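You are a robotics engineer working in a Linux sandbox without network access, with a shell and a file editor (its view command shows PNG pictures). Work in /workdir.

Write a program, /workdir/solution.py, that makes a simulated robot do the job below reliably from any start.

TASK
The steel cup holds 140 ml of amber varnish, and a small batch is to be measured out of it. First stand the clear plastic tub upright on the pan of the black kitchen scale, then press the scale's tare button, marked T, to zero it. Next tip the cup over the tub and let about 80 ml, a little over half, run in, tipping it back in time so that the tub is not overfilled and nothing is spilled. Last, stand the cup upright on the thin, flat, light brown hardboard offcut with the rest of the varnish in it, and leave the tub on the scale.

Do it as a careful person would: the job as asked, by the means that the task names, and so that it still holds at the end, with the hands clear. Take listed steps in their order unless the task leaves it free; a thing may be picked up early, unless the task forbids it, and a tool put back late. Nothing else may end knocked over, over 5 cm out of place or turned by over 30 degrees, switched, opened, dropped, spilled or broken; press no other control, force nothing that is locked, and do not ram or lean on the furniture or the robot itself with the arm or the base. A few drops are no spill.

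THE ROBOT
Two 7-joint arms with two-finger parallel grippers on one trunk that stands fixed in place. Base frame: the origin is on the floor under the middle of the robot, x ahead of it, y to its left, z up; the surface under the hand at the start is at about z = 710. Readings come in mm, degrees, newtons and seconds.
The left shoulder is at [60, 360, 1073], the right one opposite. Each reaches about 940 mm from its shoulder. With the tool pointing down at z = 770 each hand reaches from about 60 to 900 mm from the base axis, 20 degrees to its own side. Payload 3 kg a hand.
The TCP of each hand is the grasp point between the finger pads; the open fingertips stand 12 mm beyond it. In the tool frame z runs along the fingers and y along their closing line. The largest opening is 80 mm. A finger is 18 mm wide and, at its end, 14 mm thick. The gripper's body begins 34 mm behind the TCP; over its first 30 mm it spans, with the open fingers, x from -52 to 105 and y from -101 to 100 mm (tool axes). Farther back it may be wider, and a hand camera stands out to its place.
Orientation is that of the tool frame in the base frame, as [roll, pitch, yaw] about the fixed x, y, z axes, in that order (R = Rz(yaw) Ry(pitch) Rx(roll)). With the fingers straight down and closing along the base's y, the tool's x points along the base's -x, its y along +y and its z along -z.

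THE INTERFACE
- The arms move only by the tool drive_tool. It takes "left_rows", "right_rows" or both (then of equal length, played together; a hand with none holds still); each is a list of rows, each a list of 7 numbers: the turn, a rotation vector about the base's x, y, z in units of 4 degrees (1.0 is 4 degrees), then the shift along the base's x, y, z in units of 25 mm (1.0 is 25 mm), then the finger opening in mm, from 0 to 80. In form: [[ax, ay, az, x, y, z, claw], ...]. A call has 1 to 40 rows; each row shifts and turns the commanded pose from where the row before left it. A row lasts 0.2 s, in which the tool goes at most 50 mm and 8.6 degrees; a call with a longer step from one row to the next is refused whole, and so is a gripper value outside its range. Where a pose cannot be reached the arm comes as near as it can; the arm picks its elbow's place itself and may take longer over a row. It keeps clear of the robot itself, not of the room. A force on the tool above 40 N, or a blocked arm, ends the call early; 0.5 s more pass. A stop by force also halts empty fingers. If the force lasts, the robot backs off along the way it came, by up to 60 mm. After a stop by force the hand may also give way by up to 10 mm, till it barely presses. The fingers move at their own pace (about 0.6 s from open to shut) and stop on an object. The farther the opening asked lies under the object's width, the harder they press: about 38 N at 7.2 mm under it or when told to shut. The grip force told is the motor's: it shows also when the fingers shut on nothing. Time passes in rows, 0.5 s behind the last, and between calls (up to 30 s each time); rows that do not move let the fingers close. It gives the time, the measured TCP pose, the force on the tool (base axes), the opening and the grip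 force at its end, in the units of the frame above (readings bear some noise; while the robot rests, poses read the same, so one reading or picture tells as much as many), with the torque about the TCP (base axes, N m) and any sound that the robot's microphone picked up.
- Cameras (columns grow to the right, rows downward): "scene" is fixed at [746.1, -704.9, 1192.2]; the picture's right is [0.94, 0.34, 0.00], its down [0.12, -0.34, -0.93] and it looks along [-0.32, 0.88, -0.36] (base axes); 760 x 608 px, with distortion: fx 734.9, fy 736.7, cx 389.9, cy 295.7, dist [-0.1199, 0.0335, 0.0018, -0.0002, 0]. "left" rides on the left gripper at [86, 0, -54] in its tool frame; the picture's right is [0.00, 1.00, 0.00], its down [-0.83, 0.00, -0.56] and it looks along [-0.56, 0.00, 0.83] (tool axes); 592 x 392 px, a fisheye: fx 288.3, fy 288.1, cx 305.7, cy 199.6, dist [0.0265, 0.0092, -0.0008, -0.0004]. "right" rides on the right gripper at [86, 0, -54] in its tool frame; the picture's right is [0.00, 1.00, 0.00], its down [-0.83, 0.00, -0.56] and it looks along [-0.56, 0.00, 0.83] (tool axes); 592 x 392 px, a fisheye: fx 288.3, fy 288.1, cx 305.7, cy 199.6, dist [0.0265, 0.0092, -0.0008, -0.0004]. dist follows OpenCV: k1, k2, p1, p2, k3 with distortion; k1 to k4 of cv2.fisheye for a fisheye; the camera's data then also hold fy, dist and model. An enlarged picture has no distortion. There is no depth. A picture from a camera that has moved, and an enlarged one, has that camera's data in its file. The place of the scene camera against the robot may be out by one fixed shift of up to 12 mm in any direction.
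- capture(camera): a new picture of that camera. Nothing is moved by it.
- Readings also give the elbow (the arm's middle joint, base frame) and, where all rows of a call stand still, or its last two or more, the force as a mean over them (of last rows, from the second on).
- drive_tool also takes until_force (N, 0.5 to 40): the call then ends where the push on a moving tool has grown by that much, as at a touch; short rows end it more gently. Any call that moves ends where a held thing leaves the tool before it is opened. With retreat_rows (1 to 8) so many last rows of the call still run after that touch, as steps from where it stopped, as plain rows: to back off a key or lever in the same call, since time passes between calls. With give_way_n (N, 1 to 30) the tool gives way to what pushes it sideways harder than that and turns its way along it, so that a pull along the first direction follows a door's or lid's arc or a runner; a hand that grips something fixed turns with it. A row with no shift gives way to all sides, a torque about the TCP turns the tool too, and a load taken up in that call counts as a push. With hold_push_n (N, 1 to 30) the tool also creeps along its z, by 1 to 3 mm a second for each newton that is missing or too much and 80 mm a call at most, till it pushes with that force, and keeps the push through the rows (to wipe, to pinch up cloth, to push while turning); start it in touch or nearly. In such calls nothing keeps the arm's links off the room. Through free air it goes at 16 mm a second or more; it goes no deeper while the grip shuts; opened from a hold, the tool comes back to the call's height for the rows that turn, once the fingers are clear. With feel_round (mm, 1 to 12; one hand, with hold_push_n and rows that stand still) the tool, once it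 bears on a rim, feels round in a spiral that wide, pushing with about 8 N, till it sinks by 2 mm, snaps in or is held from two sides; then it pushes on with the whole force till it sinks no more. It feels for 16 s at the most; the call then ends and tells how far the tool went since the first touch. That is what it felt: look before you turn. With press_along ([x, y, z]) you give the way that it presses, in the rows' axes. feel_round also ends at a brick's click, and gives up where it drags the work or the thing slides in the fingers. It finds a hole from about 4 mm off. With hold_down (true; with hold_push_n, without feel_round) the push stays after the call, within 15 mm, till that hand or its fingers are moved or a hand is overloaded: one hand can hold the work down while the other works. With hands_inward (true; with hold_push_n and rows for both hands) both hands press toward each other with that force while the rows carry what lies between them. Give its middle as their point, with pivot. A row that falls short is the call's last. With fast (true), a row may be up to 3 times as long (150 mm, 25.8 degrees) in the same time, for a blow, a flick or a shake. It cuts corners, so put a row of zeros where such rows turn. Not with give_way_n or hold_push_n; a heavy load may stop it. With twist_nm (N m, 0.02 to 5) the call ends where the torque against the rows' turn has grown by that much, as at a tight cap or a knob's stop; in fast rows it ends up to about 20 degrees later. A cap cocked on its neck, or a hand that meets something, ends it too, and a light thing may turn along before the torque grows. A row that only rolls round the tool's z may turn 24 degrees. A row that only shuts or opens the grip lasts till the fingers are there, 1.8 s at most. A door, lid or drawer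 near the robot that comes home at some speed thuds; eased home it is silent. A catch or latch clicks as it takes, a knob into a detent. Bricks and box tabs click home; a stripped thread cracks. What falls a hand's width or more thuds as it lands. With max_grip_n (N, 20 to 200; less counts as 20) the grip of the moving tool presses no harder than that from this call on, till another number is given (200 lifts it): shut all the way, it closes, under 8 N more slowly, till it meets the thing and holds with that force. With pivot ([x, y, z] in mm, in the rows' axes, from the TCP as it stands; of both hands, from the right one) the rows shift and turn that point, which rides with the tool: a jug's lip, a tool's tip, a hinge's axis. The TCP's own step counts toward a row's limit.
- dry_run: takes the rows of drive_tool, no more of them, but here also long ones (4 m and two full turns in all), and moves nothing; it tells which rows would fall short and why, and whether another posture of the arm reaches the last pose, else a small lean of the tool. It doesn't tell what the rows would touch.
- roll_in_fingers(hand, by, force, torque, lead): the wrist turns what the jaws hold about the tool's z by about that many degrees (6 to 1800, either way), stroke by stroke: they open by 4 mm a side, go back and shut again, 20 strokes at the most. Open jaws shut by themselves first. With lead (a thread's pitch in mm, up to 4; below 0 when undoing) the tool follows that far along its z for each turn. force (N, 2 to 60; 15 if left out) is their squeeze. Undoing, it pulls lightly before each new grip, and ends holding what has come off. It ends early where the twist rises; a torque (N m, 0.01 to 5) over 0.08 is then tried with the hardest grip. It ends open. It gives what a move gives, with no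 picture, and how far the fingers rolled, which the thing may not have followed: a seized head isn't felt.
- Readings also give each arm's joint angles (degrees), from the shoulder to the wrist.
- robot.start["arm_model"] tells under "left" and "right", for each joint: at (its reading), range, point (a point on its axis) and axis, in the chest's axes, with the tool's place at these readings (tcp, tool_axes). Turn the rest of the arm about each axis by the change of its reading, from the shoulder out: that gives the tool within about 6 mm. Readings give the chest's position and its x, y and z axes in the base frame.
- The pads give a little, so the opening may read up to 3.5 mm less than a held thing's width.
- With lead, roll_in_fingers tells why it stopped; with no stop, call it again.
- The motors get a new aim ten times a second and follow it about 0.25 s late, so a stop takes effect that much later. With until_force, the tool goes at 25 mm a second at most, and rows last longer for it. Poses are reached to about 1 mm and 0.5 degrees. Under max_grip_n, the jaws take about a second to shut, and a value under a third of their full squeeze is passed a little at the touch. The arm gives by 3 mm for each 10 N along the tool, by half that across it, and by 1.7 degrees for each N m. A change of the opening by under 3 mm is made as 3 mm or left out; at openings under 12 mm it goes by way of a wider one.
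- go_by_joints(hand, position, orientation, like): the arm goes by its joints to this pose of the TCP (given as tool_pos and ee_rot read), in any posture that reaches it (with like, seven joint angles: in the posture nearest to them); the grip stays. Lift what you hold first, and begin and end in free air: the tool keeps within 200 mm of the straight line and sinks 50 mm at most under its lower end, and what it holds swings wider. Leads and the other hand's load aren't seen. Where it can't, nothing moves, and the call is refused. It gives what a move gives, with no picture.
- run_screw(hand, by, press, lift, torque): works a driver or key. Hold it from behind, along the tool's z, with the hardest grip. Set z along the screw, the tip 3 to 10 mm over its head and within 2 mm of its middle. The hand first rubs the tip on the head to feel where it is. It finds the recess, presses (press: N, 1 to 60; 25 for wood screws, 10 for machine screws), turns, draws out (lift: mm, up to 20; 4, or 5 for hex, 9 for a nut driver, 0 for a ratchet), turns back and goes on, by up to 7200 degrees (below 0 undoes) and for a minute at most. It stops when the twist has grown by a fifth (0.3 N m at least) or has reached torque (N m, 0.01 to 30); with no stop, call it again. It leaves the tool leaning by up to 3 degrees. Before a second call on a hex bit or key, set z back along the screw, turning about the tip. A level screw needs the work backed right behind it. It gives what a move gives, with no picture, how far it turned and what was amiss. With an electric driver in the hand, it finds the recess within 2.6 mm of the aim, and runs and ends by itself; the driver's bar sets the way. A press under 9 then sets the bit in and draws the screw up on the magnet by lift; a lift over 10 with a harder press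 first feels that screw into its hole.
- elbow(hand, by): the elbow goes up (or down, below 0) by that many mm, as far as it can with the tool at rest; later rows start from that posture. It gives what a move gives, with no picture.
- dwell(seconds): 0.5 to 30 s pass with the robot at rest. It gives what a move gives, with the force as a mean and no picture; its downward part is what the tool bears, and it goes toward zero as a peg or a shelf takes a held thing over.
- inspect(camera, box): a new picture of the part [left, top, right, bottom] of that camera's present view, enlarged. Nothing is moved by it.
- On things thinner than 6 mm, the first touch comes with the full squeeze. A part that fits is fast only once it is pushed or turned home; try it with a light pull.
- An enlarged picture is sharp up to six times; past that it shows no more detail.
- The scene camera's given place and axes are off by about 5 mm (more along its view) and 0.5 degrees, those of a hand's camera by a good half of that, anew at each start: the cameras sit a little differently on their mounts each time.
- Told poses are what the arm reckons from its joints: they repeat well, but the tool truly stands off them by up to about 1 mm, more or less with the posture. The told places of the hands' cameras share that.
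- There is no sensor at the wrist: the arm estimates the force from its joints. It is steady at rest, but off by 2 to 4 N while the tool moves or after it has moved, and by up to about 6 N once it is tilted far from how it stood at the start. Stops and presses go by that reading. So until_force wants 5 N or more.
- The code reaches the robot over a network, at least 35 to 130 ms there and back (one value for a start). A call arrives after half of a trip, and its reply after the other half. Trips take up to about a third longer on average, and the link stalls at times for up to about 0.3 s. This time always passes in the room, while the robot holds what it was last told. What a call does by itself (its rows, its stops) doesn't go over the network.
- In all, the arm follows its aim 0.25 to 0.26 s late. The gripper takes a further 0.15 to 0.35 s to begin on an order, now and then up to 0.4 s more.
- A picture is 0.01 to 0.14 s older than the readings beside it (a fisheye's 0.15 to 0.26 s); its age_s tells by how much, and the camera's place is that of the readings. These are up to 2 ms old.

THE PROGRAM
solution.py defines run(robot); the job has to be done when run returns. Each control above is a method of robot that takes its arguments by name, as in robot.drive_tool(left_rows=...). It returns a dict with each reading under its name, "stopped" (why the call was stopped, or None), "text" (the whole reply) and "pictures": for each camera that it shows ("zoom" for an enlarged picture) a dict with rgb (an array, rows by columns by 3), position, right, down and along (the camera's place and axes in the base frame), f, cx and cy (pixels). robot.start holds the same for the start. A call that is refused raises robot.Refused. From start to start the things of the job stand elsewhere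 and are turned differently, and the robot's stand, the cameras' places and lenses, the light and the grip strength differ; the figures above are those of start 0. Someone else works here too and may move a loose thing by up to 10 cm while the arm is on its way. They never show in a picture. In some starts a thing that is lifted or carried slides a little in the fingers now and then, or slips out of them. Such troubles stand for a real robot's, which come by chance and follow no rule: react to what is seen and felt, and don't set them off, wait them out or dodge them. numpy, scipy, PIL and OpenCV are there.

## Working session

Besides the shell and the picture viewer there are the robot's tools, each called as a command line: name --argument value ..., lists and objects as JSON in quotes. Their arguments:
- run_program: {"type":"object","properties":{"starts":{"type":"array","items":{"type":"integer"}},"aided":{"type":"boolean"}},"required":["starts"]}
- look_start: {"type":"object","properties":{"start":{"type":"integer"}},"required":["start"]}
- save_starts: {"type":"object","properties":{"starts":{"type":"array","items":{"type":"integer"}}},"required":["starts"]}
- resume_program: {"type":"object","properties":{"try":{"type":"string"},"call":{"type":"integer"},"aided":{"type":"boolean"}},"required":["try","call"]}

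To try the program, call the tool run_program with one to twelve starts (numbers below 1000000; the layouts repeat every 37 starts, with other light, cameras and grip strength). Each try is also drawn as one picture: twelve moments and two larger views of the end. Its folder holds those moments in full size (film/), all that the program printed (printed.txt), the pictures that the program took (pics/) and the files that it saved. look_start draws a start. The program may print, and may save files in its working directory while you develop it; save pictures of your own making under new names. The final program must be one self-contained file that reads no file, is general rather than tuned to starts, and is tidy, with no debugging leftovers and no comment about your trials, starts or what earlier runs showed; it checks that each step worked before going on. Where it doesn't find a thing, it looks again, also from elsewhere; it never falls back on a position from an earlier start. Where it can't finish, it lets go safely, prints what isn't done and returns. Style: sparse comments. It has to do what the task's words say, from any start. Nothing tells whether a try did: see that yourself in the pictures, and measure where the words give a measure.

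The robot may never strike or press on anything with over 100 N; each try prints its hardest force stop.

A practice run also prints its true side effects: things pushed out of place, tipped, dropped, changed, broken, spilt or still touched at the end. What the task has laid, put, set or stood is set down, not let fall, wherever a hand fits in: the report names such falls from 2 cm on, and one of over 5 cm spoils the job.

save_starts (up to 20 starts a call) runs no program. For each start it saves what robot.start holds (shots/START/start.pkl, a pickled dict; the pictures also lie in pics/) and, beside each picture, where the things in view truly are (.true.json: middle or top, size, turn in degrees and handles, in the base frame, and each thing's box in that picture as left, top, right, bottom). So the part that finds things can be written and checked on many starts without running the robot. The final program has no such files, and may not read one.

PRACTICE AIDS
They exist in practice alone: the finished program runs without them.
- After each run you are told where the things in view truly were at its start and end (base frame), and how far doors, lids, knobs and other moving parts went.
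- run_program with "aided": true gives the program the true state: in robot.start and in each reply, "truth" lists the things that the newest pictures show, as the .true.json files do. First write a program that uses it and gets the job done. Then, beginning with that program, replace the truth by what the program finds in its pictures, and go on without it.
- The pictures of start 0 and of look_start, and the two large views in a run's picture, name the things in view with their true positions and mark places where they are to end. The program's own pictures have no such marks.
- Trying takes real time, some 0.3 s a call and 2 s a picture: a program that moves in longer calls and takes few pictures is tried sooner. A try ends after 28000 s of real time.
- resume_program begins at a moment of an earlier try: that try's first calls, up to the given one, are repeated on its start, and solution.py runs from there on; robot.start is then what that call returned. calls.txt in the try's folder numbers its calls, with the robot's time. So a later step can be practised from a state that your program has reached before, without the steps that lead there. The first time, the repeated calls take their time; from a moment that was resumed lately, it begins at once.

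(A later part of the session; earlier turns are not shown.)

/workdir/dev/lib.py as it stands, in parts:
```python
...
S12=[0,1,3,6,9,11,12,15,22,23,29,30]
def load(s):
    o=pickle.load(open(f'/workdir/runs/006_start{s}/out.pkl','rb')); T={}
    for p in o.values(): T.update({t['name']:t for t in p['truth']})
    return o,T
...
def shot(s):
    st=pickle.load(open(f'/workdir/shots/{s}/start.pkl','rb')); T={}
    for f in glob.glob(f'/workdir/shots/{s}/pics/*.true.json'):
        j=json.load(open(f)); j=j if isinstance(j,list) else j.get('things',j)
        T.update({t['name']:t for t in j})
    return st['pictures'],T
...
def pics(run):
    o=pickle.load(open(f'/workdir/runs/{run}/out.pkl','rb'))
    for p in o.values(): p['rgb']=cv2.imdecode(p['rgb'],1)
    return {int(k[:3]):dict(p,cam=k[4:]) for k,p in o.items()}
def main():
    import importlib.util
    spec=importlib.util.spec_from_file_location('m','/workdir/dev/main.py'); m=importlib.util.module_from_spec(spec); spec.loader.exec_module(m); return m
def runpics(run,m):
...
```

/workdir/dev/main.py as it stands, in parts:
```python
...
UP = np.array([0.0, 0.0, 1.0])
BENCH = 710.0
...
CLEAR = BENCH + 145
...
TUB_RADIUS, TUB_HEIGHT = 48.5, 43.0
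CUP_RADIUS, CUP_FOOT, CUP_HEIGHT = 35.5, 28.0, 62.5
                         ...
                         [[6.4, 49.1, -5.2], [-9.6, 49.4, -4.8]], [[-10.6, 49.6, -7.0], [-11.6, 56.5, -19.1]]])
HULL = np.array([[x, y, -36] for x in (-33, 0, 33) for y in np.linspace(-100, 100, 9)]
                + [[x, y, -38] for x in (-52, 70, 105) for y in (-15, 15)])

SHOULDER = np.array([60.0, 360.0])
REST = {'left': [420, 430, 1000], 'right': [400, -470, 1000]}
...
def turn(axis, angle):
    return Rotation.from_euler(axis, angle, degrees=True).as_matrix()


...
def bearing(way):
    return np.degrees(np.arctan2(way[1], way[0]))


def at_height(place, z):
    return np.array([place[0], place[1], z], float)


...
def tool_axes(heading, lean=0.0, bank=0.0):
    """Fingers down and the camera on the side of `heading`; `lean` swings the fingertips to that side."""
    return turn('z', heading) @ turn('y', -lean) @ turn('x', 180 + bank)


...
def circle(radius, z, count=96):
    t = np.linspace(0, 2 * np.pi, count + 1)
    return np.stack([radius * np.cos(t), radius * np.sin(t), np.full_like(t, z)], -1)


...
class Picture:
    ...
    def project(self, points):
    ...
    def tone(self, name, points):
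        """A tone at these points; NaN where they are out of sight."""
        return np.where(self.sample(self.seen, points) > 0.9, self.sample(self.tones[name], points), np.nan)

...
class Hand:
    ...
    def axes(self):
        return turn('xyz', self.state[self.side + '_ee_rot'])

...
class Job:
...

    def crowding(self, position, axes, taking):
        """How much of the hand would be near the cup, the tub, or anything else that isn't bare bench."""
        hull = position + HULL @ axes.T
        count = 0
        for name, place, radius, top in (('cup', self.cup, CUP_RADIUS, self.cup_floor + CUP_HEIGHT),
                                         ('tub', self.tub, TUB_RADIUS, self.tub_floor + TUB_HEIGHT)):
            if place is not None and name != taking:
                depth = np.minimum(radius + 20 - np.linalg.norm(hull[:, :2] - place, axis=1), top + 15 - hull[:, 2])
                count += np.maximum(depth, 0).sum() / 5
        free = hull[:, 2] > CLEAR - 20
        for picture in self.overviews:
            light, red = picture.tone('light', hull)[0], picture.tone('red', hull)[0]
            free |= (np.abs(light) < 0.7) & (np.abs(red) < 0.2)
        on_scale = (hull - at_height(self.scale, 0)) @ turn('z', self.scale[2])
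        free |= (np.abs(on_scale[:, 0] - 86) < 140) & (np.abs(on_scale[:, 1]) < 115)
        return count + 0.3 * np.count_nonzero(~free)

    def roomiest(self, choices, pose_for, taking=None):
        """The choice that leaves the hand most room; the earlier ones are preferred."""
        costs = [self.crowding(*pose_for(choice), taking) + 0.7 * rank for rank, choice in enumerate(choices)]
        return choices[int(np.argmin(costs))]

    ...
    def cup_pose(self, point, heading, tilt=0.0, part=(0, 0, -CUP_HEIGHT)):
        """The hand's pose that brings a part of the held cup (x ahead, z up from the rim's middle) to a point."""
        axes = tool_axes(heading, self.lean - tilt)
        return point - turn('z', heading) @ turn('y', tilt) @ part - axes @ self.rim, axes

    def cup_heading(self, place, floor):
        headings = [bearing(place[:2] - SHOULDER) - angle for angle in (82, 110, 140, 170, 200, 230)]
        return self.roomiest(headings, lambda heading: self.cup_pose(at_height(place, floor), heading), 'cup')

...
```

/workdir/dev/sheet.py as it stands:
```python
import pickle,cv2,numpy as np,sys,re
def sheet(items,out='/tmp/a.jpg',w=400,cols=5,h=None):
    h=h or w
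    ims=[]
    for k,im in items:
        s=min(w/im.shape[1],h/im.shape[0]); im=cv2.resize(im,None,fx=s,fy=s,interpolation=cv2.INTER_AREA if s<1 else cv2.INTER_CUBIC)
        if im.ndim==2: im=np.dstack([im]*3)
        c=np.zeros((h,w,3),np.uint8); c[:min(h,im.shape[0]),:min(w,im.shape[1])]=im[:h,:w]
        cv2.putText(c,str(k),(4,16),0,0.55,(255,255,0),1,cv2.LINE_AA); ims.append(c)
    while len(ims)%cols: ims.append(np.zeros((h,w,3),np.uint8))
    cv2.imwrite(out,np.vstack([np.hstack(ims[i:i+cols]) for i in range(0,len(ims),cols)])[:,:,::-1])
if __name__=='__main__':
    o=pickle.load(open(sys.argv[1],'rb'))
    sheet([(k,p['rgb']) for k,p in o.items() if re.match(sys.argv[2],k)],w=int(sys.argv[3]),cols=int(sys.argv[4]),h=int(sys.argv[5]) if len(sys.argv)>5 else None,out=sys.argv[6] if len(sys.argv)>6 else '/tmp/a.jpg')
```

View /tmp/a.jpg

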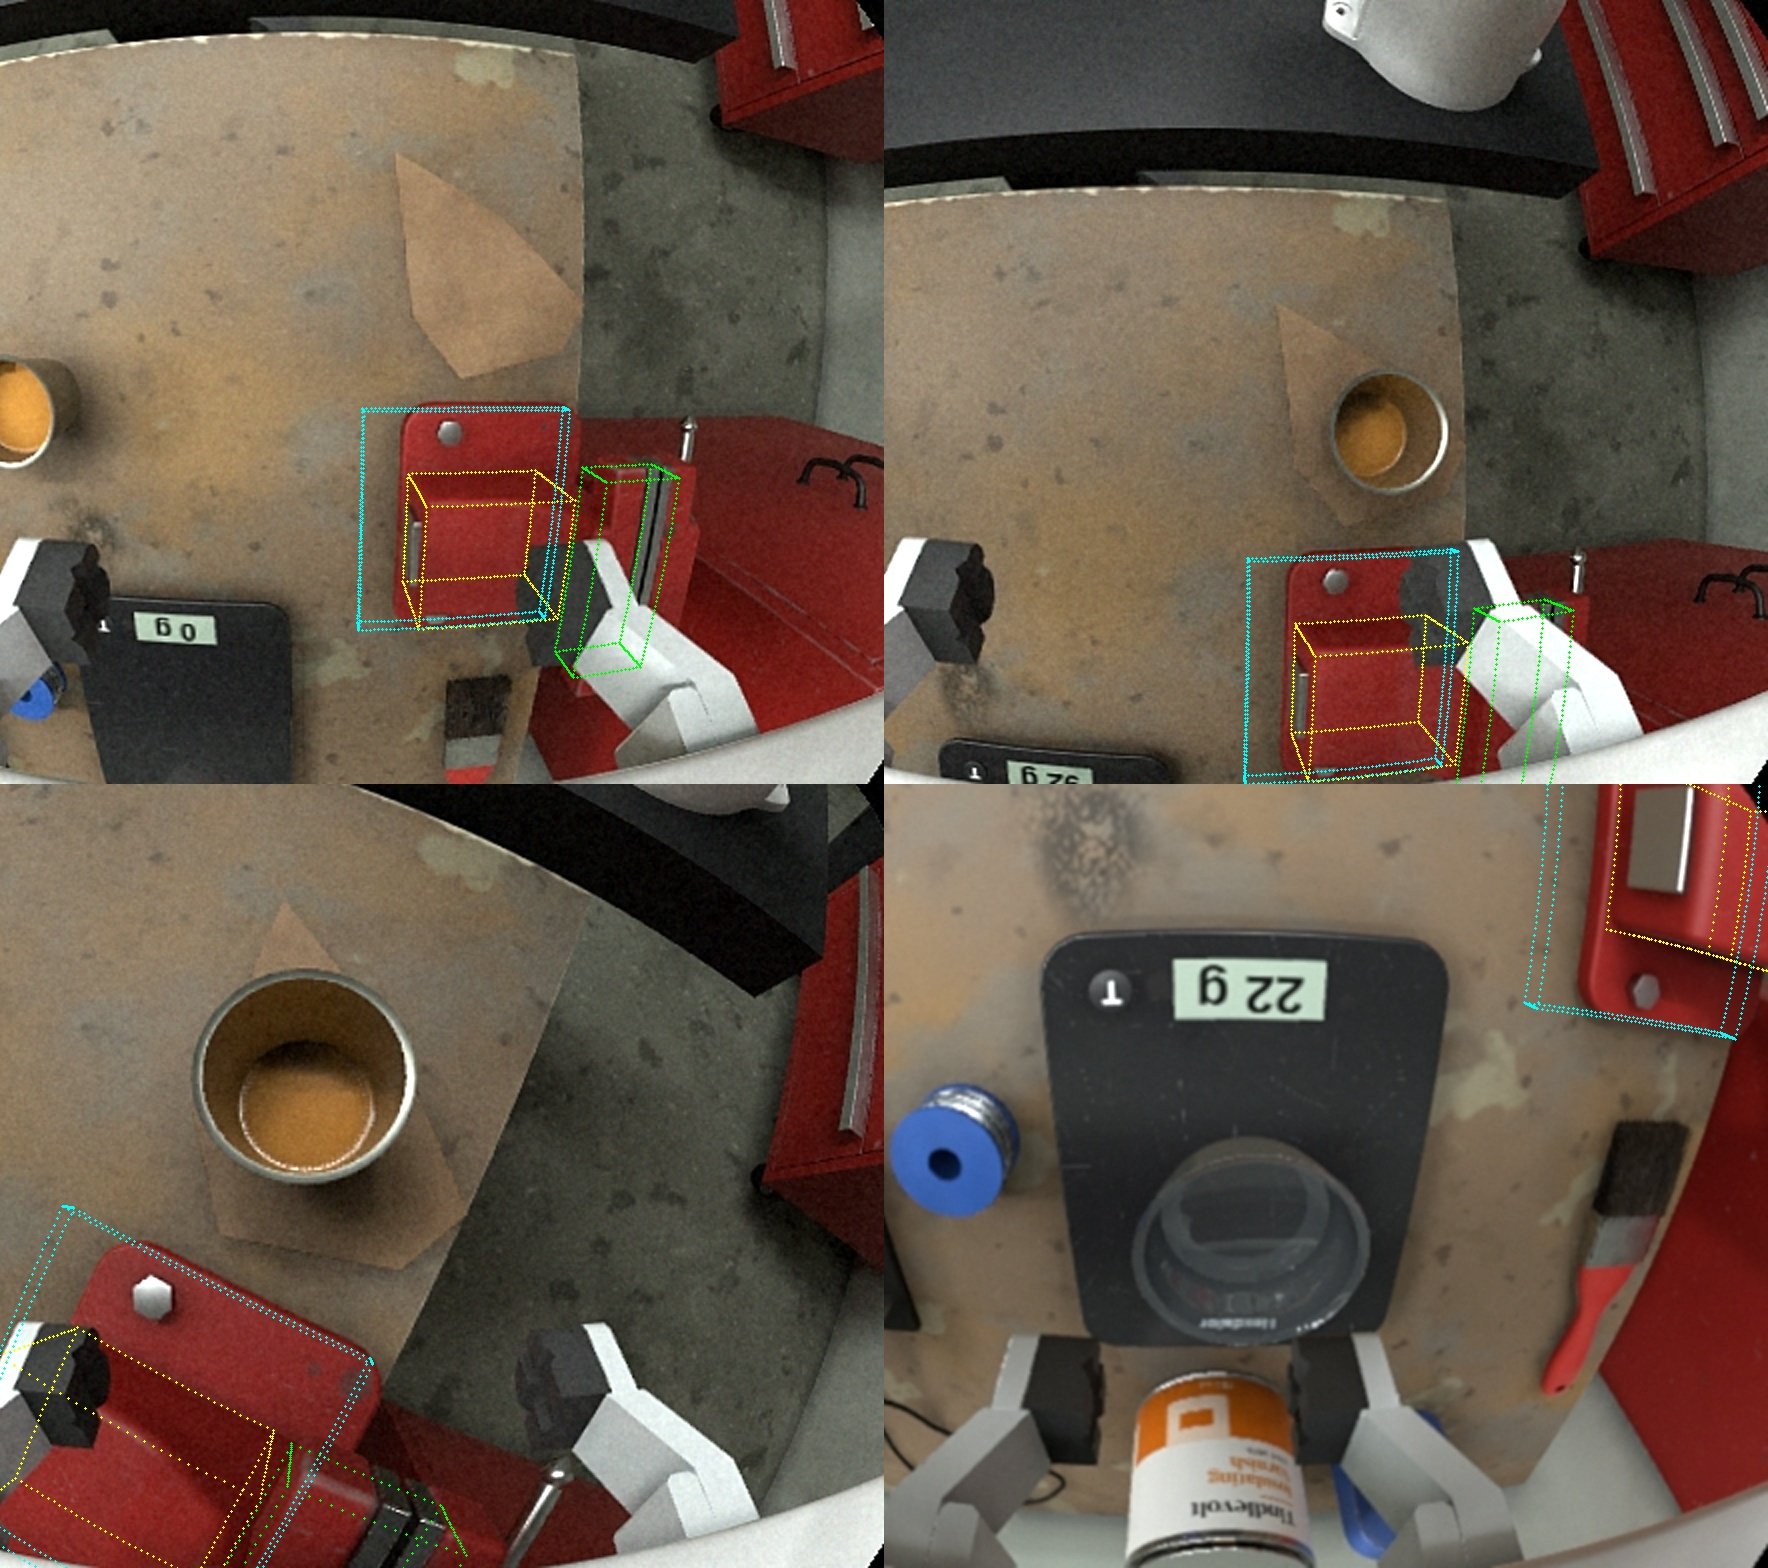

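```bash
cd /workdir && cat > /tmp/v.py <<'E'
exec(open('/workdir/dev/lib.py').read())
m=main()
st=pickle.load(open('/workdir/shots/0/start.pkl','rb')); K=Kin(st,'left'); print(K.range.T)
HF=np.array([[x,y,z] for x in (-33,33) for y in np.linspace(-101,101,21) for z in range(-34,-175,-10)]+[[x,y,z] for x in(-58,58) for y in(-30,0,30) for z in range(-34,-200,-10)]+[[105,y,z] for y in(-20,20) for z in(-34,-64)],float)
def clear(hull,v):
    d=1e9
    for x0,x1,y0,y1,z0,z1 in [(470,594,320,385,750,828),(492,572,235,326,710,790),(448,614,230,355,710,730),(440,624,400,435,745,770)]:
        lo=np.array([x0+v[0]-532,y0+v[1]-350,z0]); hi=np.array([x1+v[0]-532,y1+v[1]-350,z1])
        d=min(d,np.linalg.norm(np.maximum(np.maximum(lo-hull,hull-hi),0),axis=1).min())
    return d
class J: lean=40.; rim=15.5*m.UP@m.tool_axes(0,40)+[0,0,4]
LAY={}
for s in range(37):
    o,T=shot(s)
    if 'vice jaw' not in T or 'hardboard offcut' not in T: print(s,'missing',[k for k in('vice jaw','hardboard offcut') if k not in T]); continue
    t=T['hardboard offcut']; c=np.array(t['centre'])+m.turn('z',t['yaw'])@[-4,9,0]; v=T['vice jaw']['centre']
    LAY[s]=(c,v,np.array(T['steel varnish cup']['centre']))
    b=m.bearing(c[:2]-m.SHOULDER); row=[]
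    for a in (20,40,60,82,110,140,170,200,230,260):
        p,R=m.Job.cup_pose(J,m.at_height(c,713),b-a)
        cl=clear(p+HF@R.T,v)
        row.append(int(min(cl,99)))
    if min(row)<40: print(s,c[:2].round(),np.array(v[:2]),round(b),row)
pickle.dump(LAY,open('/tmp/lay.pkl','wb'))
for c in [(368,280),(250,280),(383,319),(240,100),(300,-70),(380,150)]:
    c=np.array(c); b=m.bearing(c-m.SHOULDER); print(c)
    for a in (0,20,40,60,82,140,200,230,260):
        p,R=m.Job.cup_pose(J,m.at_height(c,713),b-a)
        q,e=K.ik(p,R,np.array([b,20,0,140,0,60,120-a*.8]))
        print('  ',a,q.round().astype(int),round(e,1))
E
python3 /tmp/v.py
```

```text
[[-164.  -99. -164.    6. -164.  -33. -209.]
 [ 164.   99.  164.  174.  164.  179.  119.]]
5 [363. 297.] [582. 350.] -12 [85, 74, 52, 48, 16, 21, 18, 15, 44, 52]
7 [331. 267.] [532. 350.] -19 [74, 51, 46, 20, 22, 12, 19, 27, 38, 52]
9 [382. 283.] [582. 350.] -13 [73, 56, 42, 28, 7, 7, 14, 5, 37, 42]
10 [309. 298.] [532. 400.] -14 [99, 79, 67, 49, 37, 33, 41, 48, 46, 67]
11 [351. 289.] [532. 400.] -14 [62, 42, 36, 8, 17, 10, 10, 23, 23, 44]
13 [385. 245.] [532. 400.] -19 [46, 28, 8, 0, 17, 10, 17, 0, 24, 59]
16 [351. 246.] [532. 300.] -21 [51, 26, 20, 0, 1, 0, 1, 0, 19, 38]
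18 [374. 128.] [532. 300.] -36 [39, 28, 10, 27, 25, 24, 10, 40, 56, 99]
20 [393. 179.] [582. 350.] -29 [72, 47, 38, 33, 43, 42, 40, 43, 64, 99]
26 [336. 180.] [532. 350.] -33 [72, 48, 39, 40, 45, 44, 42, 47, 73, 99]
31 [375. 121.] [532. 300.] -37 [39, 29, 11, 29, 26, 32, 11, 39, 63, 99]
32 [370. 280.] [532. 350.] -15 [42, 17, 6, 0, 0, 0, 0, 0, 1, 28]
34 [381. 210.] [532. 350.] -25 [40, 26, 1, 0, 13, 10, 15, 0, 24, 55]
[368 280]
   0 [124  67 -55 167 164  47  95] 12.3
   20 [ 12  14  -2 164 154  38   2] 0.0
   40 [-11  16  15 161 129  35   0] 0.0
   60 [ -7  16  10 159 103  36   6] 0.0
   82 [  5  18  -3 156  78  42  10] 0.0
   140 [ 12  23  -5 144  28  53   7] 0.0
   200 [ 17  24   2 141 -13  54  -4] 0.0
   230 [ 18  22   6 146 -35  51  -8] 0.0
   260 [ 19  20   8 152 -61  46 -10] 0.0
[250 280]
   0 [-125   68   23  174  164   31 -121] 13.9
   20 [-83  38  51 174 156  28 -60] 0.0
   40 [-77  37  56 169 138  16 -49] 0.0
   60 [-19  12  20 173 105  37  -9] 0.0
   82 [ 10  12  -5 170  83  41  -4] 0.0
   140 [ 36  16 -21 162  37  46  -4] 0.0
   200 [ 14  16  12 161 -19  45   3] 0.0
   230 [ 10  16  23 163 -45  46   4] 0.0
   260 [ 21  14  17 167 -67  43   3] 0.0
[383 319]
   0 [-79  43  65 172  23 -33 119] 107.2
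   20 [  7  15  -4 163 154  38   3] 0.0
   40 [-16  16  14 160 129  34   1] 0.0
   60 [-13  17   9 158 102  36   7] 0.0
   82 [ -2  18  -3 155  78  42  11] 0.0
   140 [  4  24  -5 142  27  53   7] 0.0
   200 [ 10  25   2 140 -13  55  -4] 0.0
   230 [ 11  23   5 144 -35  52  -9] 0.0
   260 [ 12  20   7 151 -60  46 -11] 0.0
[240 100]
   0 [164  65 -56 167 164  47  92] 13.1
   20 [ 50  14   0 164 154  38   1] 0.0
   40 [ 29  16  15 161 129  35   0] 0.0
   60 [ 33  16  10 159 103  36   6] 0.0
   82 [ 45  18  -3 156  78  42  10] 0.0
   140 [ 51  23  -4 144  27  52   7] 0.0
   200 [ 55  24   4 142 -15  55  -3] 0.0
   230 [ 56  22   9 146 -37  52  -7] 0.0
   260 [ 57  20  10 152 -62  47  -9] 0.0
[300 -70]
   0 [116  41 -45 136 158  27  51] 0.0
   20 [ 80  29 -18 136 143  29  27] 0.0
   40 [ 54  28   4 135 117  28  23] 0.0
   60 [ 49  29   5 134  90  34  29] 0.0
   82 [ 51  31   0 129  66  44  30] 0.0
   140 [ 54  40   0 109  22  68  18] 0.0
   200 [ 62  42   3 104 -13  73  -8] 0.0
   230 [ 65  39   4 112 -31  65 -19] 0.0
   260 [ 66  34   5 123 -53  54 -27] 0.0
[380 150]
   0 [114  45 -57 156 164  39  60] 0.0
   20 [ 50  19 -17 154 151  35  13] 0.0
   40 [ 21  19   6 152 126  33   9] 0.0
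   60 [ 18  20   6 150  99  35  14] 0.0
   82 [ 24  22  -2 146  74  43  17] 0.0
   140 [ 28  29  -2 132  25  58  11] 0.0
   200 [ 37  30   1 129 -12  61  -6] 0.0
   230 [ 40  28   2 134 -32  55 -13] 0.0
   260 [ 41  24   4 142 -57  48 -17] 0.0
```

```bash
cd /workdir && python3 - <<'E'
import re
s=open('dev/main.py').read()
old=s[s.index("HULL = np.array("):s.index("SHOULDER =")]
new='''HULL = np.array([[x, y, z] for x, z in [(33, -36), (0, -36), (-35, -36), (-45, -65), (-50, -95), (-55, -125)]
                 for y in np.linspace(-112, 112, 9)] + [[x, y, -38] for x in (-55, 70, 105) for y in (-20, 20)])

'''
s=s.replace(old,new)
s=s.replace("for angle in (82, 110, 140, 170, 200, 230)]","for angle in (82, 110, 140, 200, 260, 285)]")
open('dev/main.py','w').write(s)
E
cat > /tmp/v.py <<'E'
exec(open('/workdir/dev/lib.py').read())
m=main(); import os
HF=np.array([[x,y,z] for x in (-33,33) for y in np.linspace(-101,101,21) for z in range(-34,-175,-10)]+[[x,y,z] for x in(-58,58) for y in(-30,0,30) for z in range(-34,-200,-10)]+[[105,y,z] for y in(-20,20) for z in(-34,-64)],float)
def boxd(hull,lo,hi): return np.linalg.norm(np.maximum(np.maximum(np.array(lo)-hull,hull-np.array(hi)),0),axis=1).min()
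def clear(hull,v,T,tub=None):
    d={}
    d['vice']=min(boxd(hull,[x0+v[0]-532,y0+v[1]-350,z0],[x1+v[0]-532,y1+v[1]-350,z1]) for x0,x1,y0,y1,z0,z1 in [(470,594,320,385,750,828),(492,572,235,326,710,790),(448,614,230,355,710,730),(440,624,400,435,745,770)])
    for n,t in T.items():
        if n in('soldering iron','soldering iron rest','reel of solder','soldering station') :
            h=(hull-t['centre'])@m.turn('z',t['yaw']); sz=np.array(t['size'])/2; d[n]=boxd(h,-sz,sz)
    if tub is not None: d['tub']=np.hypot(np.maximum(np.linalg.norm(hull[:,:2]-tub,axis=1)-49,0),np.maximum(hull[:,2]-772,0)).min()
    k=min(d,key=d.get); return k[-4:],int(d[k])
LAY=pickle.load(open('/tmp/lay.pkl','rb'))
for s in range(37):
    o,T=shot(s); c,v,cup=LAY[s]
    j=m.Job.__new__(m.Job); j.lean=40.; j.rim=15.5*m.UP@m.tool_axes(0,40)+[0,0,4]
    j.overviews=[m.Picture(o[k]) for k in('left','right')]
    runs=[r for r in sorted(glob.glob(f'/workdir/runs/01[2-9]_start{s}')) if os.path.exists(r+'/out.pkl')]
    src='start'
    if runs:
        p=pics(runs[-1].split('/')[-1]); j.overviews+=[m.Picture(p[0]),m.Picture(p[1])]; src='run'
    elif s in S12:
        p,_=load(s); j.overviews+=[m.Picture(p['obsl']),m.Picture(p['obsr'])]; src='006'
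    j.scale=np.array([v[0]+82,v[1]-280,0.]); j.tub=j.scale[:2]+[104,0]; j.tub_floor=728; j.cup=None; j.cup_floor=710
    out=[]
    for place,floor in((cup,710),(c,713)):
        b=m.bearing(place[:2]-m.SHOULDER)
        h=j.cup_heading(place,floor); p,R=j.cup_pose(m.at_height(place,floor),h)
        costs=[round(j.crowding(*j.cup_pose(m.at_height(place,floor),b-a),'cup')) for a in (82,110,140,200,260,285)]
        out+=[round(b-h),clear(p+HF@R.T,v,T,j.tub),costs]
    print(s,src,*out)
E
python3 /tmp/v.py
```

```text
0 run 82 ('lder', 10) [1, 2, 3, 2, 0, 0] 82 ('vice', 59) [0, 0, 0, 0, 2, 3]
1 006 82 ('lder', 103) [0, 0, 0, 0, 1, 1] 140 ('vice', 133) [4, 1, 0, 4, 10, 12]
2 start 82 ('lder', 83) [0, 0, 0, 0, 0, 0] 140 ('vice', 85) [7, 4, 2, 4, 10, 13]
3 006 82 ('lder', 88) [0, 0, 0, 0, 1, 1] 140 ('vice', 94) [4, 2, 1, 2, 7, 9]
4 start 110 ('iron', 85) [4, 2, 2, 7, 12, 14] 82 ('vice', 69) [16, 16, 16, 15, 17, 17]
5 run 82 ('lder', 38) [0, 1, 0, 1, 0, 0] 82 ('vice', 48) [2, 1, 2, 2, 2, 2]
6 006 82 ('iron', 71) [0, 0, 0, 0, 0, 0] 82 ('vice', 92) [1, 0, 0, 3, 6, 8]
7 run 82 ('lder', 83) [0, 0, 0, 0, 0, 0] 82 ('vice', 20) [2, 3, 3, 2, 2, 3]
8 start 82 ('lder', 42) [0, 0, 0, 1, 1, 1] 82 ('vice', 42) [14, 14, 13, 14, 17, 17]
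9 run 82 ('lder', 36) [0, 1, 1, 1, 0, 0] 82 ('vice', 28) [1, 2, 2, 2, 2, 1]
10 run 82 ('lder', 27) [0, 0, 0, 0, 0, 0] 82 ('vice', 49) [3, 3, 2, 2, 3, 4]
11 006 82 ('iron', 4) [0, 0, 1, 4, 5, 6] 140 ('vice', 10) [5, 3, 1, 2, 4, 4]
12 006 82 ('tub', 53) [0, 0, 0, 0, 0, 0] 82 ('vice', 207) [0, 1, 2, 7, 9, 10]
13 run 82 ('tub', 36) [0, 0, 0, 0, 0, 0] 260 ('vice', 59) [4, 3, 4, 2, 0, 0]
14 start 82 ('lder', 87) [1, 1, 1, 1, 1, 2] 110 ('iron', 224) [9, 7, 8, 11, 16, 17]
15 run 82 ('iron', 86) [0, 0, 0, 0, 0, 0] 110 ('vice', 161) [2, 0, 0, 4, 10, 12]
16 run 82 ('tub', 63) [0, 0, 0, 0, 0, 0] 82 ('vice', 0) [4, 5, 4, 3, 2, 2]
17 run 82 ('vice', 93) [0, 1, 0, 0, 0, 0] 82 ('iron', 199) [0, 0, 0, 2, 4, 5]
18 start 82 ('iron', 64) [1, 0, 0, 3, 6, 8] 110 ('vice', 25) [11, 8, 8, 9, 14, 16]
19 start 82 ('tub', 52) [0, 0, 1, 1, 0, 0] 110 ('vice', 165) [6, 3, 3, 7, 13, 15]
20 start 82 ('tub', 43) [0, 0, 0, 1, 1, 1] 140 ('vice', 42) [13, 10, 9, 10, 14, 16]
21 run 82 ('lder', 61) [0, 0, 0, 0, 0, 0] 140 ('vice', 49) [6, 4, 2, 1, 4, 6]
22 run 82 ('tub', 93) [0, 0, 0, 0, 0, 0] 110 ('vice', 205) [1, 0, 1, 4, 9, 10]
23 006 82 ('iron', 14) [0, 0, 0, 0, 0, 0] 82 ('vice', 76) [0, 0, 0, 0, 3, 4]
24 start 82 ('lder', 65) [1, 0, 1, 1, 1, 1] 140 ('vice', 105) [15, 14, 13, 12, 15, 17]
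25 start 82 ('tub', 60) [0, 0, 0, 0, 0, 0] 140 ('vice', 116) [12, 11, 9, 12, 16, 17]
26 start 110 ('lder', 85) [1, 0, 0, 2, 6, 8] 140 ('vice', 44) [14, 13, 12, 13, 16, 17]
27 start 82 ('lder', 13) [0, 2, 2, 0, 0, 0] 82 ('vice', 124) [17, 17, 17, 17, 17, 17]
28 start 82 ('lder', 46) [0, 0, 0, 0, 2, 2] 82 ('vice', 82) [16, 16, 16, 16, 17, 17]
29 run 82 ('tub', 56) [0, 0, 0, 0, 0, 0] 140 ('vice', 74) [5, 2, 1, 5, 9, 12]
30 006 82 ('lder', 30) [0, 0, 0, 0, 1, 0] 82 ('vice', 107) [0, 0, 0, 3, 6, 7]
31 run 110 ('tub', 37) [1, 0, 0, 0, 0, 0] 82 ('vice', 29) [2, 2, 1, 0, 1, 1]
32 run 82 ('lder', 102) [0, 0, 0, 0, 0, 0] 260 ('vice', 28) [5, 6, 6, 5, 1, 1]
33 start 110 ('lder', 59) [4, 2, 1, 2, 6, 8] 110 ('vice', 83) [16, 14, 15, 14, 17, 17]
34 start 82 ('tub', 60) [1, 0, 0, 0, 2, 3] 110 ('vice', 13) [15, 13, 13, 13, 15, 16]
35 start 82 ('lder', 60) [0, 0, 0, 0, 0, 0] 110 ('vice', 71) [16, 14, 14, 16, 15, 16]
36 start 82 ('lder', 53) [0, 1, 0, 0, 0, 1] 110 ('vice', 176) [6, 4, 4, 8, 14, 16]
```

```bash
cd /workdir && python3 - <<'E'
s=open('dev/main.py').read()
old=s[s.index("HULL = np.array("):s.index("SHOULDER =")]
new='''HULL = np.array([[x, y, z] for x, z in [(33, -30), (0, -25), (-40, -25), (-60, -40), (-65, -70), (-70, -100), (-75, -130)]
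                 for y in np.linspace(-125, 125, 21)] + [[x, y, -30] for x in (-70, 70, 105) for y in (-20, 0, 20)])

'''
s=s.replace(old,new)
old=s[s.index("    def crowding("):s.index("    def roomiest(")]
new='''    def crowding(self, position, axes, taking):
        """How much of the hand would be near the cup, the tub, the tall red vice or anything else on the bench."""
        hull = position + HULL @ axes.T
        cost = 0
        for name, place, radius, top in (('cup', self.cup, CUP_RADIUS, self.cup_floor + CUP_HEIGHT),
                                         ('tub', self.tub, TUB_RADIUS, self.tub_floor + TUB_HEIGHT)):
            if place is not None and name != taking:
                depth = np.minimum(radius + 8 - np.linalg.norm(hull[:, :2] - place, axis=1), top + 5 - hull[:, 2])
                cost += np.maximum(depth, 0).sum() / 5
        light, red = (np.array([view.tone(name, hull)[0] for view in self.overviews]) for name in ('light', 'red'))
        on_scale = (hull - at_height(self.scale, 0)) @ turn('z', self.scale[2])
        free = (np.abs(on_scale[:, 0] - 86) < 140) & (np.abs(on_scale[:, 1]) < 115)
        free |= ((np.abs(light) < 0.7) & (np.abs(red) < 0.2)).any(0)
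        vice = ~free & (red > 0.3).any(0) & (hull[:, 2] < CLEAR - 10)
        return cost + 0.5 * vice.sum() + 0.15 * (~free & (hull[:, 2] < BENCH + 65)).sum()

'''
s=s.replace(old,new)
open('dev/main.py','w').write(s)
E
python3 /tmp/v.py
```

```text
0 run 82 ('lder', 10) [1, 1, 3, 1, 0, 0] 200 ('vice', 69) [4, 2, 5, 0, 1, 1]
1 006 82 ('lder', 103) [0, 0, 0, 0, 0, 0] 110 ('vice', 132) [2, 0, 0, 2, 5, 7]
2 start 82 ('lder', 83) [0, 0, 0, 0, 0, 0] 140 ('vice', 85) [7, 2, 2, 2, 6, 8]
3 006 82 ('lder', 88) [0, 0, 0, 0, 0, 0] 110 ('vice', 87) [4, 0, 4, 0, 4, 4]
4 start 110 ('iron', 85) [2, 0, 0, 4, 7, 9] 200 ('vice', 80) [10, 10, 9, 8, 10, 10]
5 run 82 ('lder', 38) [0, 0, 0, 0, 0, 0] 82 ('vice', 48) [4, 5, 11, 12, 2, 1]
6 006 82 ('iron', 71) [0, 0, 0, 0, 0, 0] 82 ('vice', 92) [0, 0, 0, 1, 3, 4]
7 run 82 ('lder', 83) [0, 0, 0, 0, 0, 0] 285 ('vice', 82) [12, 15, 15, 14, 3, 1]
8 start 82 ('lder', 42) [0, 0, 0, 0, 0, 0] 82 ('vice', 42) [10, 12, 9, 8, 10, 10]
9 run 82 ('lder', 36) [0, 0, 0, 0, 0, 0] 285 ('vice', 74) [5, 10, 11, 13, 2, 1]
10 run 82 ('lder', 27) [0, 0, 0, 0, 0, 0] 260 ('vice', 67) [7, 10, 8, 10, 2, 2]
11 006 82 ('iron', 4) [0, 0, 0, 3, 2, 2] 260 ('vice', 44) [18, 16, 9, 12, 2, 4]
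12 006 82 ('tub', 53) [0, 0, 0, 0, 0, 0] 82 ('vice', 207) [0, 0, 0, 3, 5, 5]
13 run 110 ('lder', 46) [1, 0, 0, 0, 0, 0] 260 ('vice', 59) [19, 16, 18, 8, 0, 0]
14 start 82 ('lder', 87) [0, 0, 0, 0, 0, 1] 140 ('iron', 218) [5, 3, 2, 6, 10, 10]
15 run 82 ('iron', 86) [0, 0, 0, 0, 0, 0] 82 ('vice', 157) [0, 0, 0, 2, 5, 7]
16 run 82 ('tub', 63) [0, 0, 0, 0, 0, 0] 285 ('vice', 62) [13, 19, 19, 20, 3, 0]
17 run 140 ('tub', 107) [2, 1, 0, 0, 0, 0] 82 ('iron', 199) [0, 0, 0, 1, 2, 2]
18 start 82 ('iron', 64) [0, 0, 0, 1, 3, 3] 200 ('vice', 40) [17, 12, 12, 7, 8, 10]
19 start 82 ('tub', 52) [0, 0, 0, 0, 0, 0] 110 ('vice', 165) [3, 0, 0, 4, 7, 9]
20 start 82 ('tub', 43) [0, 0, 0, 0, 0, 0] 200 ('vice', 43) [15, 9, 9, 6, 8, 10]
21 run 82 ('lder', 61) [0, 0, 0, 0, 0, 0] 260 ('vice', 74) [8, 8, 4, 5, 2, 3]
22 run 110 ('iron', 75) [1, 0, 0, 0, 0, 0] 82 ('vice', 202) [0, 0, 0, 2, 5, 6]
23 006 82 ('iron', 14) [0, 0, 0, 0, 0, 0] 82 ('vice', 76) [0, 0, 0, 0, 1, 1]
24 start 110 ('lder', 82) [3, 0, 0, 0, 0, 0] 140 ('vice', 105) [8, 8, 5, 5, 8, 10]
25 start 82 ('tub', 60) [0, 0, 0, 0, 0, 0] 140 ('vice', 116) [7, 6, 4, 7, 9, 10]
26 start 82 ('lder', 75) [0, 0, 0, 1, 3, 3] 200 ('vice', 47) [13, 9, 12, 7, 9, 10]
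27 start 82 ('lder', 13) [1, 1, 3, 0, 0, 0] 82 ('vice', 124) [10, 10, 10, 10, 10, 10]
28 start 82 ('lder', 46) [0, 0, 0, 0, 1, 0] 110 ('vice', 81) [9, 8, 9, 8, 10, 10]
29 run 110 ('tub', 60) [2, 0, 0, 0, 0, 0] 110 ('vice', 81) [3, 0, 0, 2, 5, 6]
30 006 82 ('lder', 30) [0, 0, 0, 0, 0, 0] 82 ('vice', 107) [0, 0, 0, 2, 2, 3]
31 run 110 ('tub', 37) [2, 0, 0, 0, 0, 0] 260 ('vice', 102) [10, 8, 9, 2, 0, 0]
32 run 82 ('lder', 102) [0, 0, 0, 0, 0, 0] 285 ('vice', 39) [21, 29, 29, 27, 7, 2]
33 start 82 ('tub', 49) [2, 1, 1, 1, 3, 4] 82 ('vice', 82) [9, 8, 9, 7, 10, 10]
34 start 82 ('tub', 60) [0, 0, 0, 0, 1, 2] 260 ('vice', 55) [24, 20, 19, 13, 8, 10]
35 start 82 ('lder', 60) [0, 0, 0, 0, 0, 0] 140 ('vice', 71) [10, 7, 6, 6, 8, 9]
36 start 82 ('lder', 53) [0, 0, 0, 0, 0, 0] 110 ('vice', 176) [3, 1, 0, 5, 9, 10]
```

```bash
cd /workdir && cat > /tmp/w.py <<'E'
exec(open('/workdir/dev/lib.py').read())
m=main()
for s in range(37):
    o,T=shot(s); v=np.array(T['vice jaw']['centre'][:2])-[532,350]
    print(s,v,'cup',np.array(T['steel varnish cup']['centre'][:2])-v,'tub',np.array(T['clear plastic tub']['centre'][:2])-v,end=' | ' if s%2==0 else '\n')
ims=[]
for s in (11,23):
    o,T=load(s); p=m.Picture(o['obsr']); c=np.array(T['steel varnish cup']['centre'])
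    class J: lean=40.; rim=15.5*m.UP@m.tool_axes(0,40)+[0,0,4]
    pos,R=m.Job.cup_pose(J,m.at_height(c,710),m.bearing(c[:2]-m.SHOULDER)-82)
    H=pos+m.HULL@R.T; H=H[H[:,2]<775]
    im=cv2.resize(p.rgb,None,fx=2,fy=2,interpolation=cv2.INTER_CUBIC)
    for u in p.project(H)*2+.5: cv2.circle(im,(int(u[0]),int(u[1])),1,(0,255,0),-1)
    ims.append(im[200:,300:1100])
cv2.imwrite('/tmp/a.jpg',np.hstack(ims)[...,::-1])
E
python3 /tmp/w.py
```

```text
0 [0. 0.] cup [593. -76.] tub [478. -98.] | 1 [50.  0.] cup [442. -35.] tub [ 480. -260.]
2 [50. 50.] cup [464. -35.] tub [ 502. -162.] | 3 [ 0. 50.] cup [459. -18.] tub [ 574. -245.]
4 [0. 0.] cup [451. -33.] tub [ 530. -165.] | 5 [50.  0.] cup [524. -12.] tub [ 525. -144.]
6 [  0. -50.] cup [465. -63.] tub [ 464. -246.] | 7 [0. 0.] cup [464. -36.] tub [ 552. -186.]
8 [  0. -50.] cup [519.   1.] tub [ 522. -207.] | 9 [50.  0.] cup [533. -11.] tub [ 450. -200.]
10 [ 0. 50.] cup [533. -33.] tub [ 461. -188.] | 11 [ 0. 50.] cup [ 545. -208.] tub [453. -96.]
12 [50. 50.] cup [500.  27.] tub [506. -93.] | 13 [ 0. 50.] cup [519.  27.] tub [ 468. -255.]
14 [50. 50.] cup [459. -34.] tub [ 476. -178.] | 15 [0. 0.] cup [459. -53.] tub [ 449. -217.]
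16 [  0. -50.] cup [495.  13.] tub [ 495. -231.] | 17 [0. 0.] cup [442.  19.] tub [ 506. -115.]
18 [  0. -50.] cup [468. -70.] tub [ 447. -206.] | 19 [50.  0.] cup [504.  14.] tub [ 459. -134.]
20 [50.  0.] cup [520.   5.] tub [ 527. -200.] | 21 [ 0. 50.] cup [488. -68.] tub [ 444. -249.]
22 [0. 0.] cup [474. -26.] tub [ 524. -217.] | 23 [ 50. -50.] cup [ 532. -108.] tub [ 456. -240.]
24 [0. 0.] cup [484. -49.] tub [ 518. -238.] | 25 [ 0. 50.] cup [497.   6.] tub [ 514. -154.]
26 [0. 0.] cup [476.  -5.] tub [ 489. -144.] | 27 [0. 0.] cup [586. -74.] tub [ 448. -260.]
28 [0. 0.] cup [516.  -2.] tub [ 516. -268.] | 29 [  0. -50.] cup [506.  10.] tub [ 545. -176.]
30 [0. 0.] cup [536. -89.] tub [ 614. -268.] | 31 [  0. -50.] cup [533.  25.] tub [523. -84.]
32 [0. 0.] cup [444. -19.] tub [ 519. -252.] | 33 [0. 0.] cup [505.  24.] tub [ 540. -120.]
34 [0. 0.] cup [512. -12.] tub [ 480. -234.] | 35 [0. 0.] cup [490. -38.] tub [ 483. -201.]
36 [  0. -50.] cup [498. -45.] tub [ 525. -158.] | 
```

View /tmp/a.jpg

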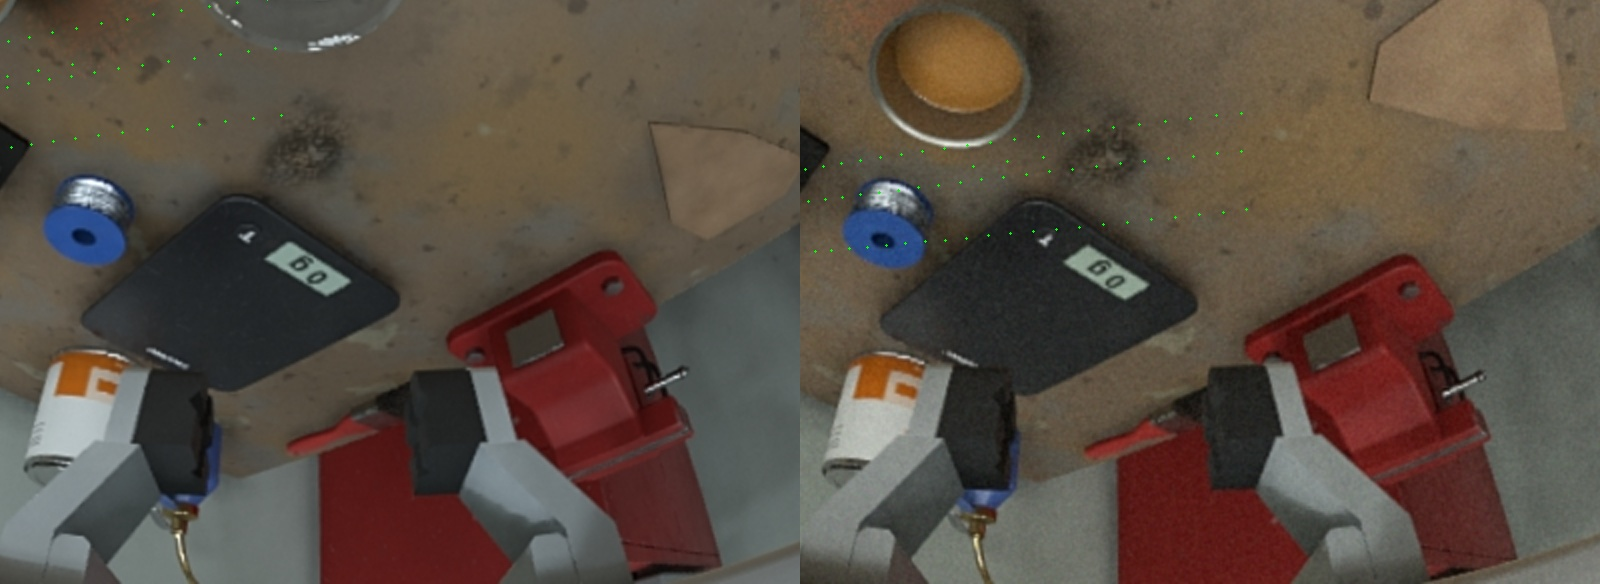

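```bash
cd /workdir && grep -n "" runs/015_start22/log.txt | sed -n '/find_cup pic [89]/,$p' | head -40 | cut -c1-260; cat runs/015_start22/printed.txt | head -20; grep -h "as was asked" runs/014_start5/log.txt | cut -c1-200
```

```text
MISSED: the tub has moved
STOP 104.3 [707.7, 124.1, 879.9] stopped in row 15 (left hand): the held thing left the tool; the commanded pose is now the measured 
MISSED: the left hand was stopped or lost its load
Not done: pouring the varnish, standing the cup on the offcut (the cup was not found).
  40.3 r call [731.4, 44.8, 763.2] w 3.4 F [0.2, -0.5, 2.7] q [33 64 -3 65  5 43 84] stopped in row 5 (right hand): the force on the tool changed by as much as was asked; the 
  53.2 r call [663.8, 15.9, 741.7] w 0.0 F [-0.5, -1.2, 2.6] q [ 24  56  10  82 -13  42  -1] stopped in row 5 (right hand): the force on the tool changed by as much as was asked; the 
  211.8 l call [363.6, 309.0, 762.9] w 68.0 F [-1.0, 0.5, 0.5] q [ -1  16   1 158  79  36  11] stopped in row 6 (left hand): the force on the tool changed by as much as was asked; the c
```

```bash
cd /workdir && awk '/ l call/{f++} f>=4' runs/015_start22/log.txt | head -24 | cut -c1-260; grep -h "measure_hold" runs/01[45]*/log.txt | cut -c1-140
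```

```text
  88.0 l call [521.0, 40.7, 855.7] w 79.9 F [-1.1, 2.1, -1.4] q [ 14  27  12 118  44  53  47] 
find_cup pic 12 near [473.9 -26.7] 130 -> [474.  -25.8] err [-0.   0.2]
roomiest (0, -125)
  90.7 l call [496.0, 5.5, 802.7] w 79.9 F [-0.8, 2.2, 0.0] q [ 16  34  15 118  48  45  45] 
find_cup pic 13 near [474.  -25.8] 20 -> [474.3 -26.4] err [ 0.3 -0.4]
  92.6 l call [494.0, 0.8, 796.5] w 79.9 F [0.1, 2.9, -0.8] q [ 17  34  15 118  48  45  45] 
  95.2 l call [476.0, -24.4, 760.8] w 79.9 F [-0.3, 2.2, -0.3] q [ 19  40  17 116  50  40  43] 
  96.7 l call [475.6, -24.4, 760.7] w 68.6 F [0.2, 2.1, -0.6] q [ 19  40  17 116  51  39  43] 
  99.1 l call [475.2, -24.7, 859.6] w 69.1 F [-0.9, 1.4, -2.7] q [ 18  26  16 121  48  47  51] 
measure_hold (array([-3.5,  0.7,  9.7]), np.float64(41.6), [[471.0, -26.0, 818.0], 5])
  104.3 l call [707.7, 124.1, 879.9] w 0.0 F [-1.5, -0.5, -1.5] q [ 6 42  6 89 43 62 59] stopped in row 15 (left hand): the held thing left the tool; the commanded pose is now the
MISSED the left hand was stopped or lost its load
  106.4 l call [707.8, 124.3, 879.9] w 79.7 F [-1.3, -0.4, -1.8] q [ 6 42  6 89 43 62 59] 
  107.6 r call [399.8, -469.8, 999.8] w 79.9 F [-0.6, 0.5, -0.8] q [ -4 -29 -15 158 -10  51 -11] 
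  108.3 r call [399.8, -469.8, 999.8] w 79.9 F [-0.8, 0.6, -0.8] q [ -4 -29 -15 158 -10  51 -11] 
roomiest (0, -125)
  110.3 l call [521.3, 42.3, 856.2] w 79.7 F [-0.7, 0.9, -1.0] q [ 13  27  13 118  44  53  47] 
find_cup pic 15 near [474.  -25.8] 130 -> None err None
  112.8 l call [521.7, 42.4, 905.3] w 79.7 F [-1.3, 1.7, -0.8] q [ 12  21  13 119  42  57  51] 
  115.5 l call [410.7, 169.5, 993.0] w 79.7 F [0.3, 3.4, 0.7] q [  9   3  13 126  13  89  17] 
find_cup pic 16 near [380 170] 330 -> None err None
  118.7 l call [450.6, -0.4, 993.6] w 79.7 F [-0.4, 3.1, 0.1] q [ 18  23  19 100  16  91  33] 
find_cup pic 17 near [420   0] 330 -> None err None
  122.7 l call [331.0, 280.2, 962.8] w 79.7 F [0.0, 2.0, 0.0] q [  4 -11   7 148   8  83   7] 
measure_hold (array([ 10. ,   0.4, -10.1]), np.float64(40.1), [[459.0, -53.0, 842.0], 0])
measure_hold (array([ 10.1,   0.4, -10.1]), np.float64(40.7), [[730.0, 138.0, 840.0], 0])
measure_hold (array([ 10.1,   0.4, -10.3]), np.float64(40.0), [[730.0, 138.0, 840.0], 0])
measure_hold (array([ 10.1,   0.4, -10.3]), np.float64(40.0), [[729.0, 138.0, 840.0], 0])
measure_hold (array([ 10.1,   0.4, -10.3]), np.float64(39.5), [[730.0, 138.0, 840.0], 0])
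measure_hold (array([ 11.9,  -0.1, -11.2]), np.float64(39.2), [[314.0, 108.0, 852.0], 3])
measure_hold (array([10. , -0.1, -9.8]), np.float64(38.6), [[573.0, -12.0, 842.0], 0])
measure_hold (array([10. , -0.1, -9.6]), np.float64(39.1), [[779.0, 141.0, 840.0], 1])
measure_hold (array([ 10.2,  -0.1, -10.2]), np.float64(35.8), [[366.0, 398.0, 850.0], 2])
measure_hold (array([11.3, -0.3, -8.7]), np.float64(40.1), [[465.0, -36.0, 841.0], 1])
measure_hold (array([11.3, -0.3, -9. ]), np.float64(39.0), [[734.0, 141.0, 840.0], 1])
measure_hold (array([11.5, -0.3, -9.1]), np.float64(39.8), [[395.0, 325.0, 851.0], 1])
measure_hold (array([11. ,  0.1, -9.7]), np.float64(40.9), [[583.0, -11.0, 842.0], 0])
measure_hold (array([11. ,  0.2, -9.5]), np.float64(41.3), [[779.0, 137.0, 840.0], 1])
measure_hold (array([ 11. ,   0.1, -10.1]), np.float64(38.2), [[394.0, 359.0, 850.0], 2])
measure_hold (array([10.5,  0.1, -9.3]), np.float64(39.5), [[533.0, 17.0, 841.0], 1])
measure_hold (array([10.6,  0.1, -9.3]), np.float64(40.4), [[724.0, 192.0, 840.0], 1])
measure_hold (array([10.7,  0.1, -9.6]), np.float64(39.5), [[321.0, 399.0, 886.0], 1])
measure_hold (array([10.9, -0. , -8.7]), np.float64(39.2), [[496.0, -38.0, 841.0], 1])
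measure_hold (array([11.1, -0.1, -9.1]), np.float64(38.7), [[737.0, 88.0, 840.0], 1])
measure_hold (array([13.5, -0.6, -9.3]), np.float64(39.3), [[423.0, 318.0, 886.0], 2])
measure_hold (array([-3.5,  0.7,  9.7]), np.float64(41.6), [[471.0, -26.0, 818.0], 5])
measure_hold (array([ 11.6,   0.1, -10.1]), np.float64(41.0), [[505.0, -40.0, 843.0], 1])
measure_hold (array([ 11.6,   0.1, -10.1]), np.float64(40.6), [[735.0, 91.0, 840.0], 1])
measure_hold (array([ 14.5,   0.4, -11.5]), np.float64(39.2), [[344.0, 225.0, 887.0], 3])
measure_hold (array([ 10. ,  -0.2, -10.5]), np.float64(39.3), [[534.0, -25.0, 842.0], 0])
measure_hold (array([ 10.1,  -0.3, -10.4]), np.float64(40.4), [[735.0, 88.0, 840.0], 1])
measure_hold (array([ 10.1,  -0.2, -10.6]), np.float64(39.5), [[423.0, 212.0, 885.0], 1])
measure_hold (array([10.6, -0.2, -9.7]), np.float64(38.8), [[443.0, -18.0, 841.0], 0])
measure_hold (array([10.6, -0.2, -9.8]), np.float64(38.7), [[731.0, 144.0, 840.0], 2])
measure_hold (array([ 10.8,  -0.1, -10. ]), np.float64(38.2), [[460.0, 325.0, 885.0], 1])
```

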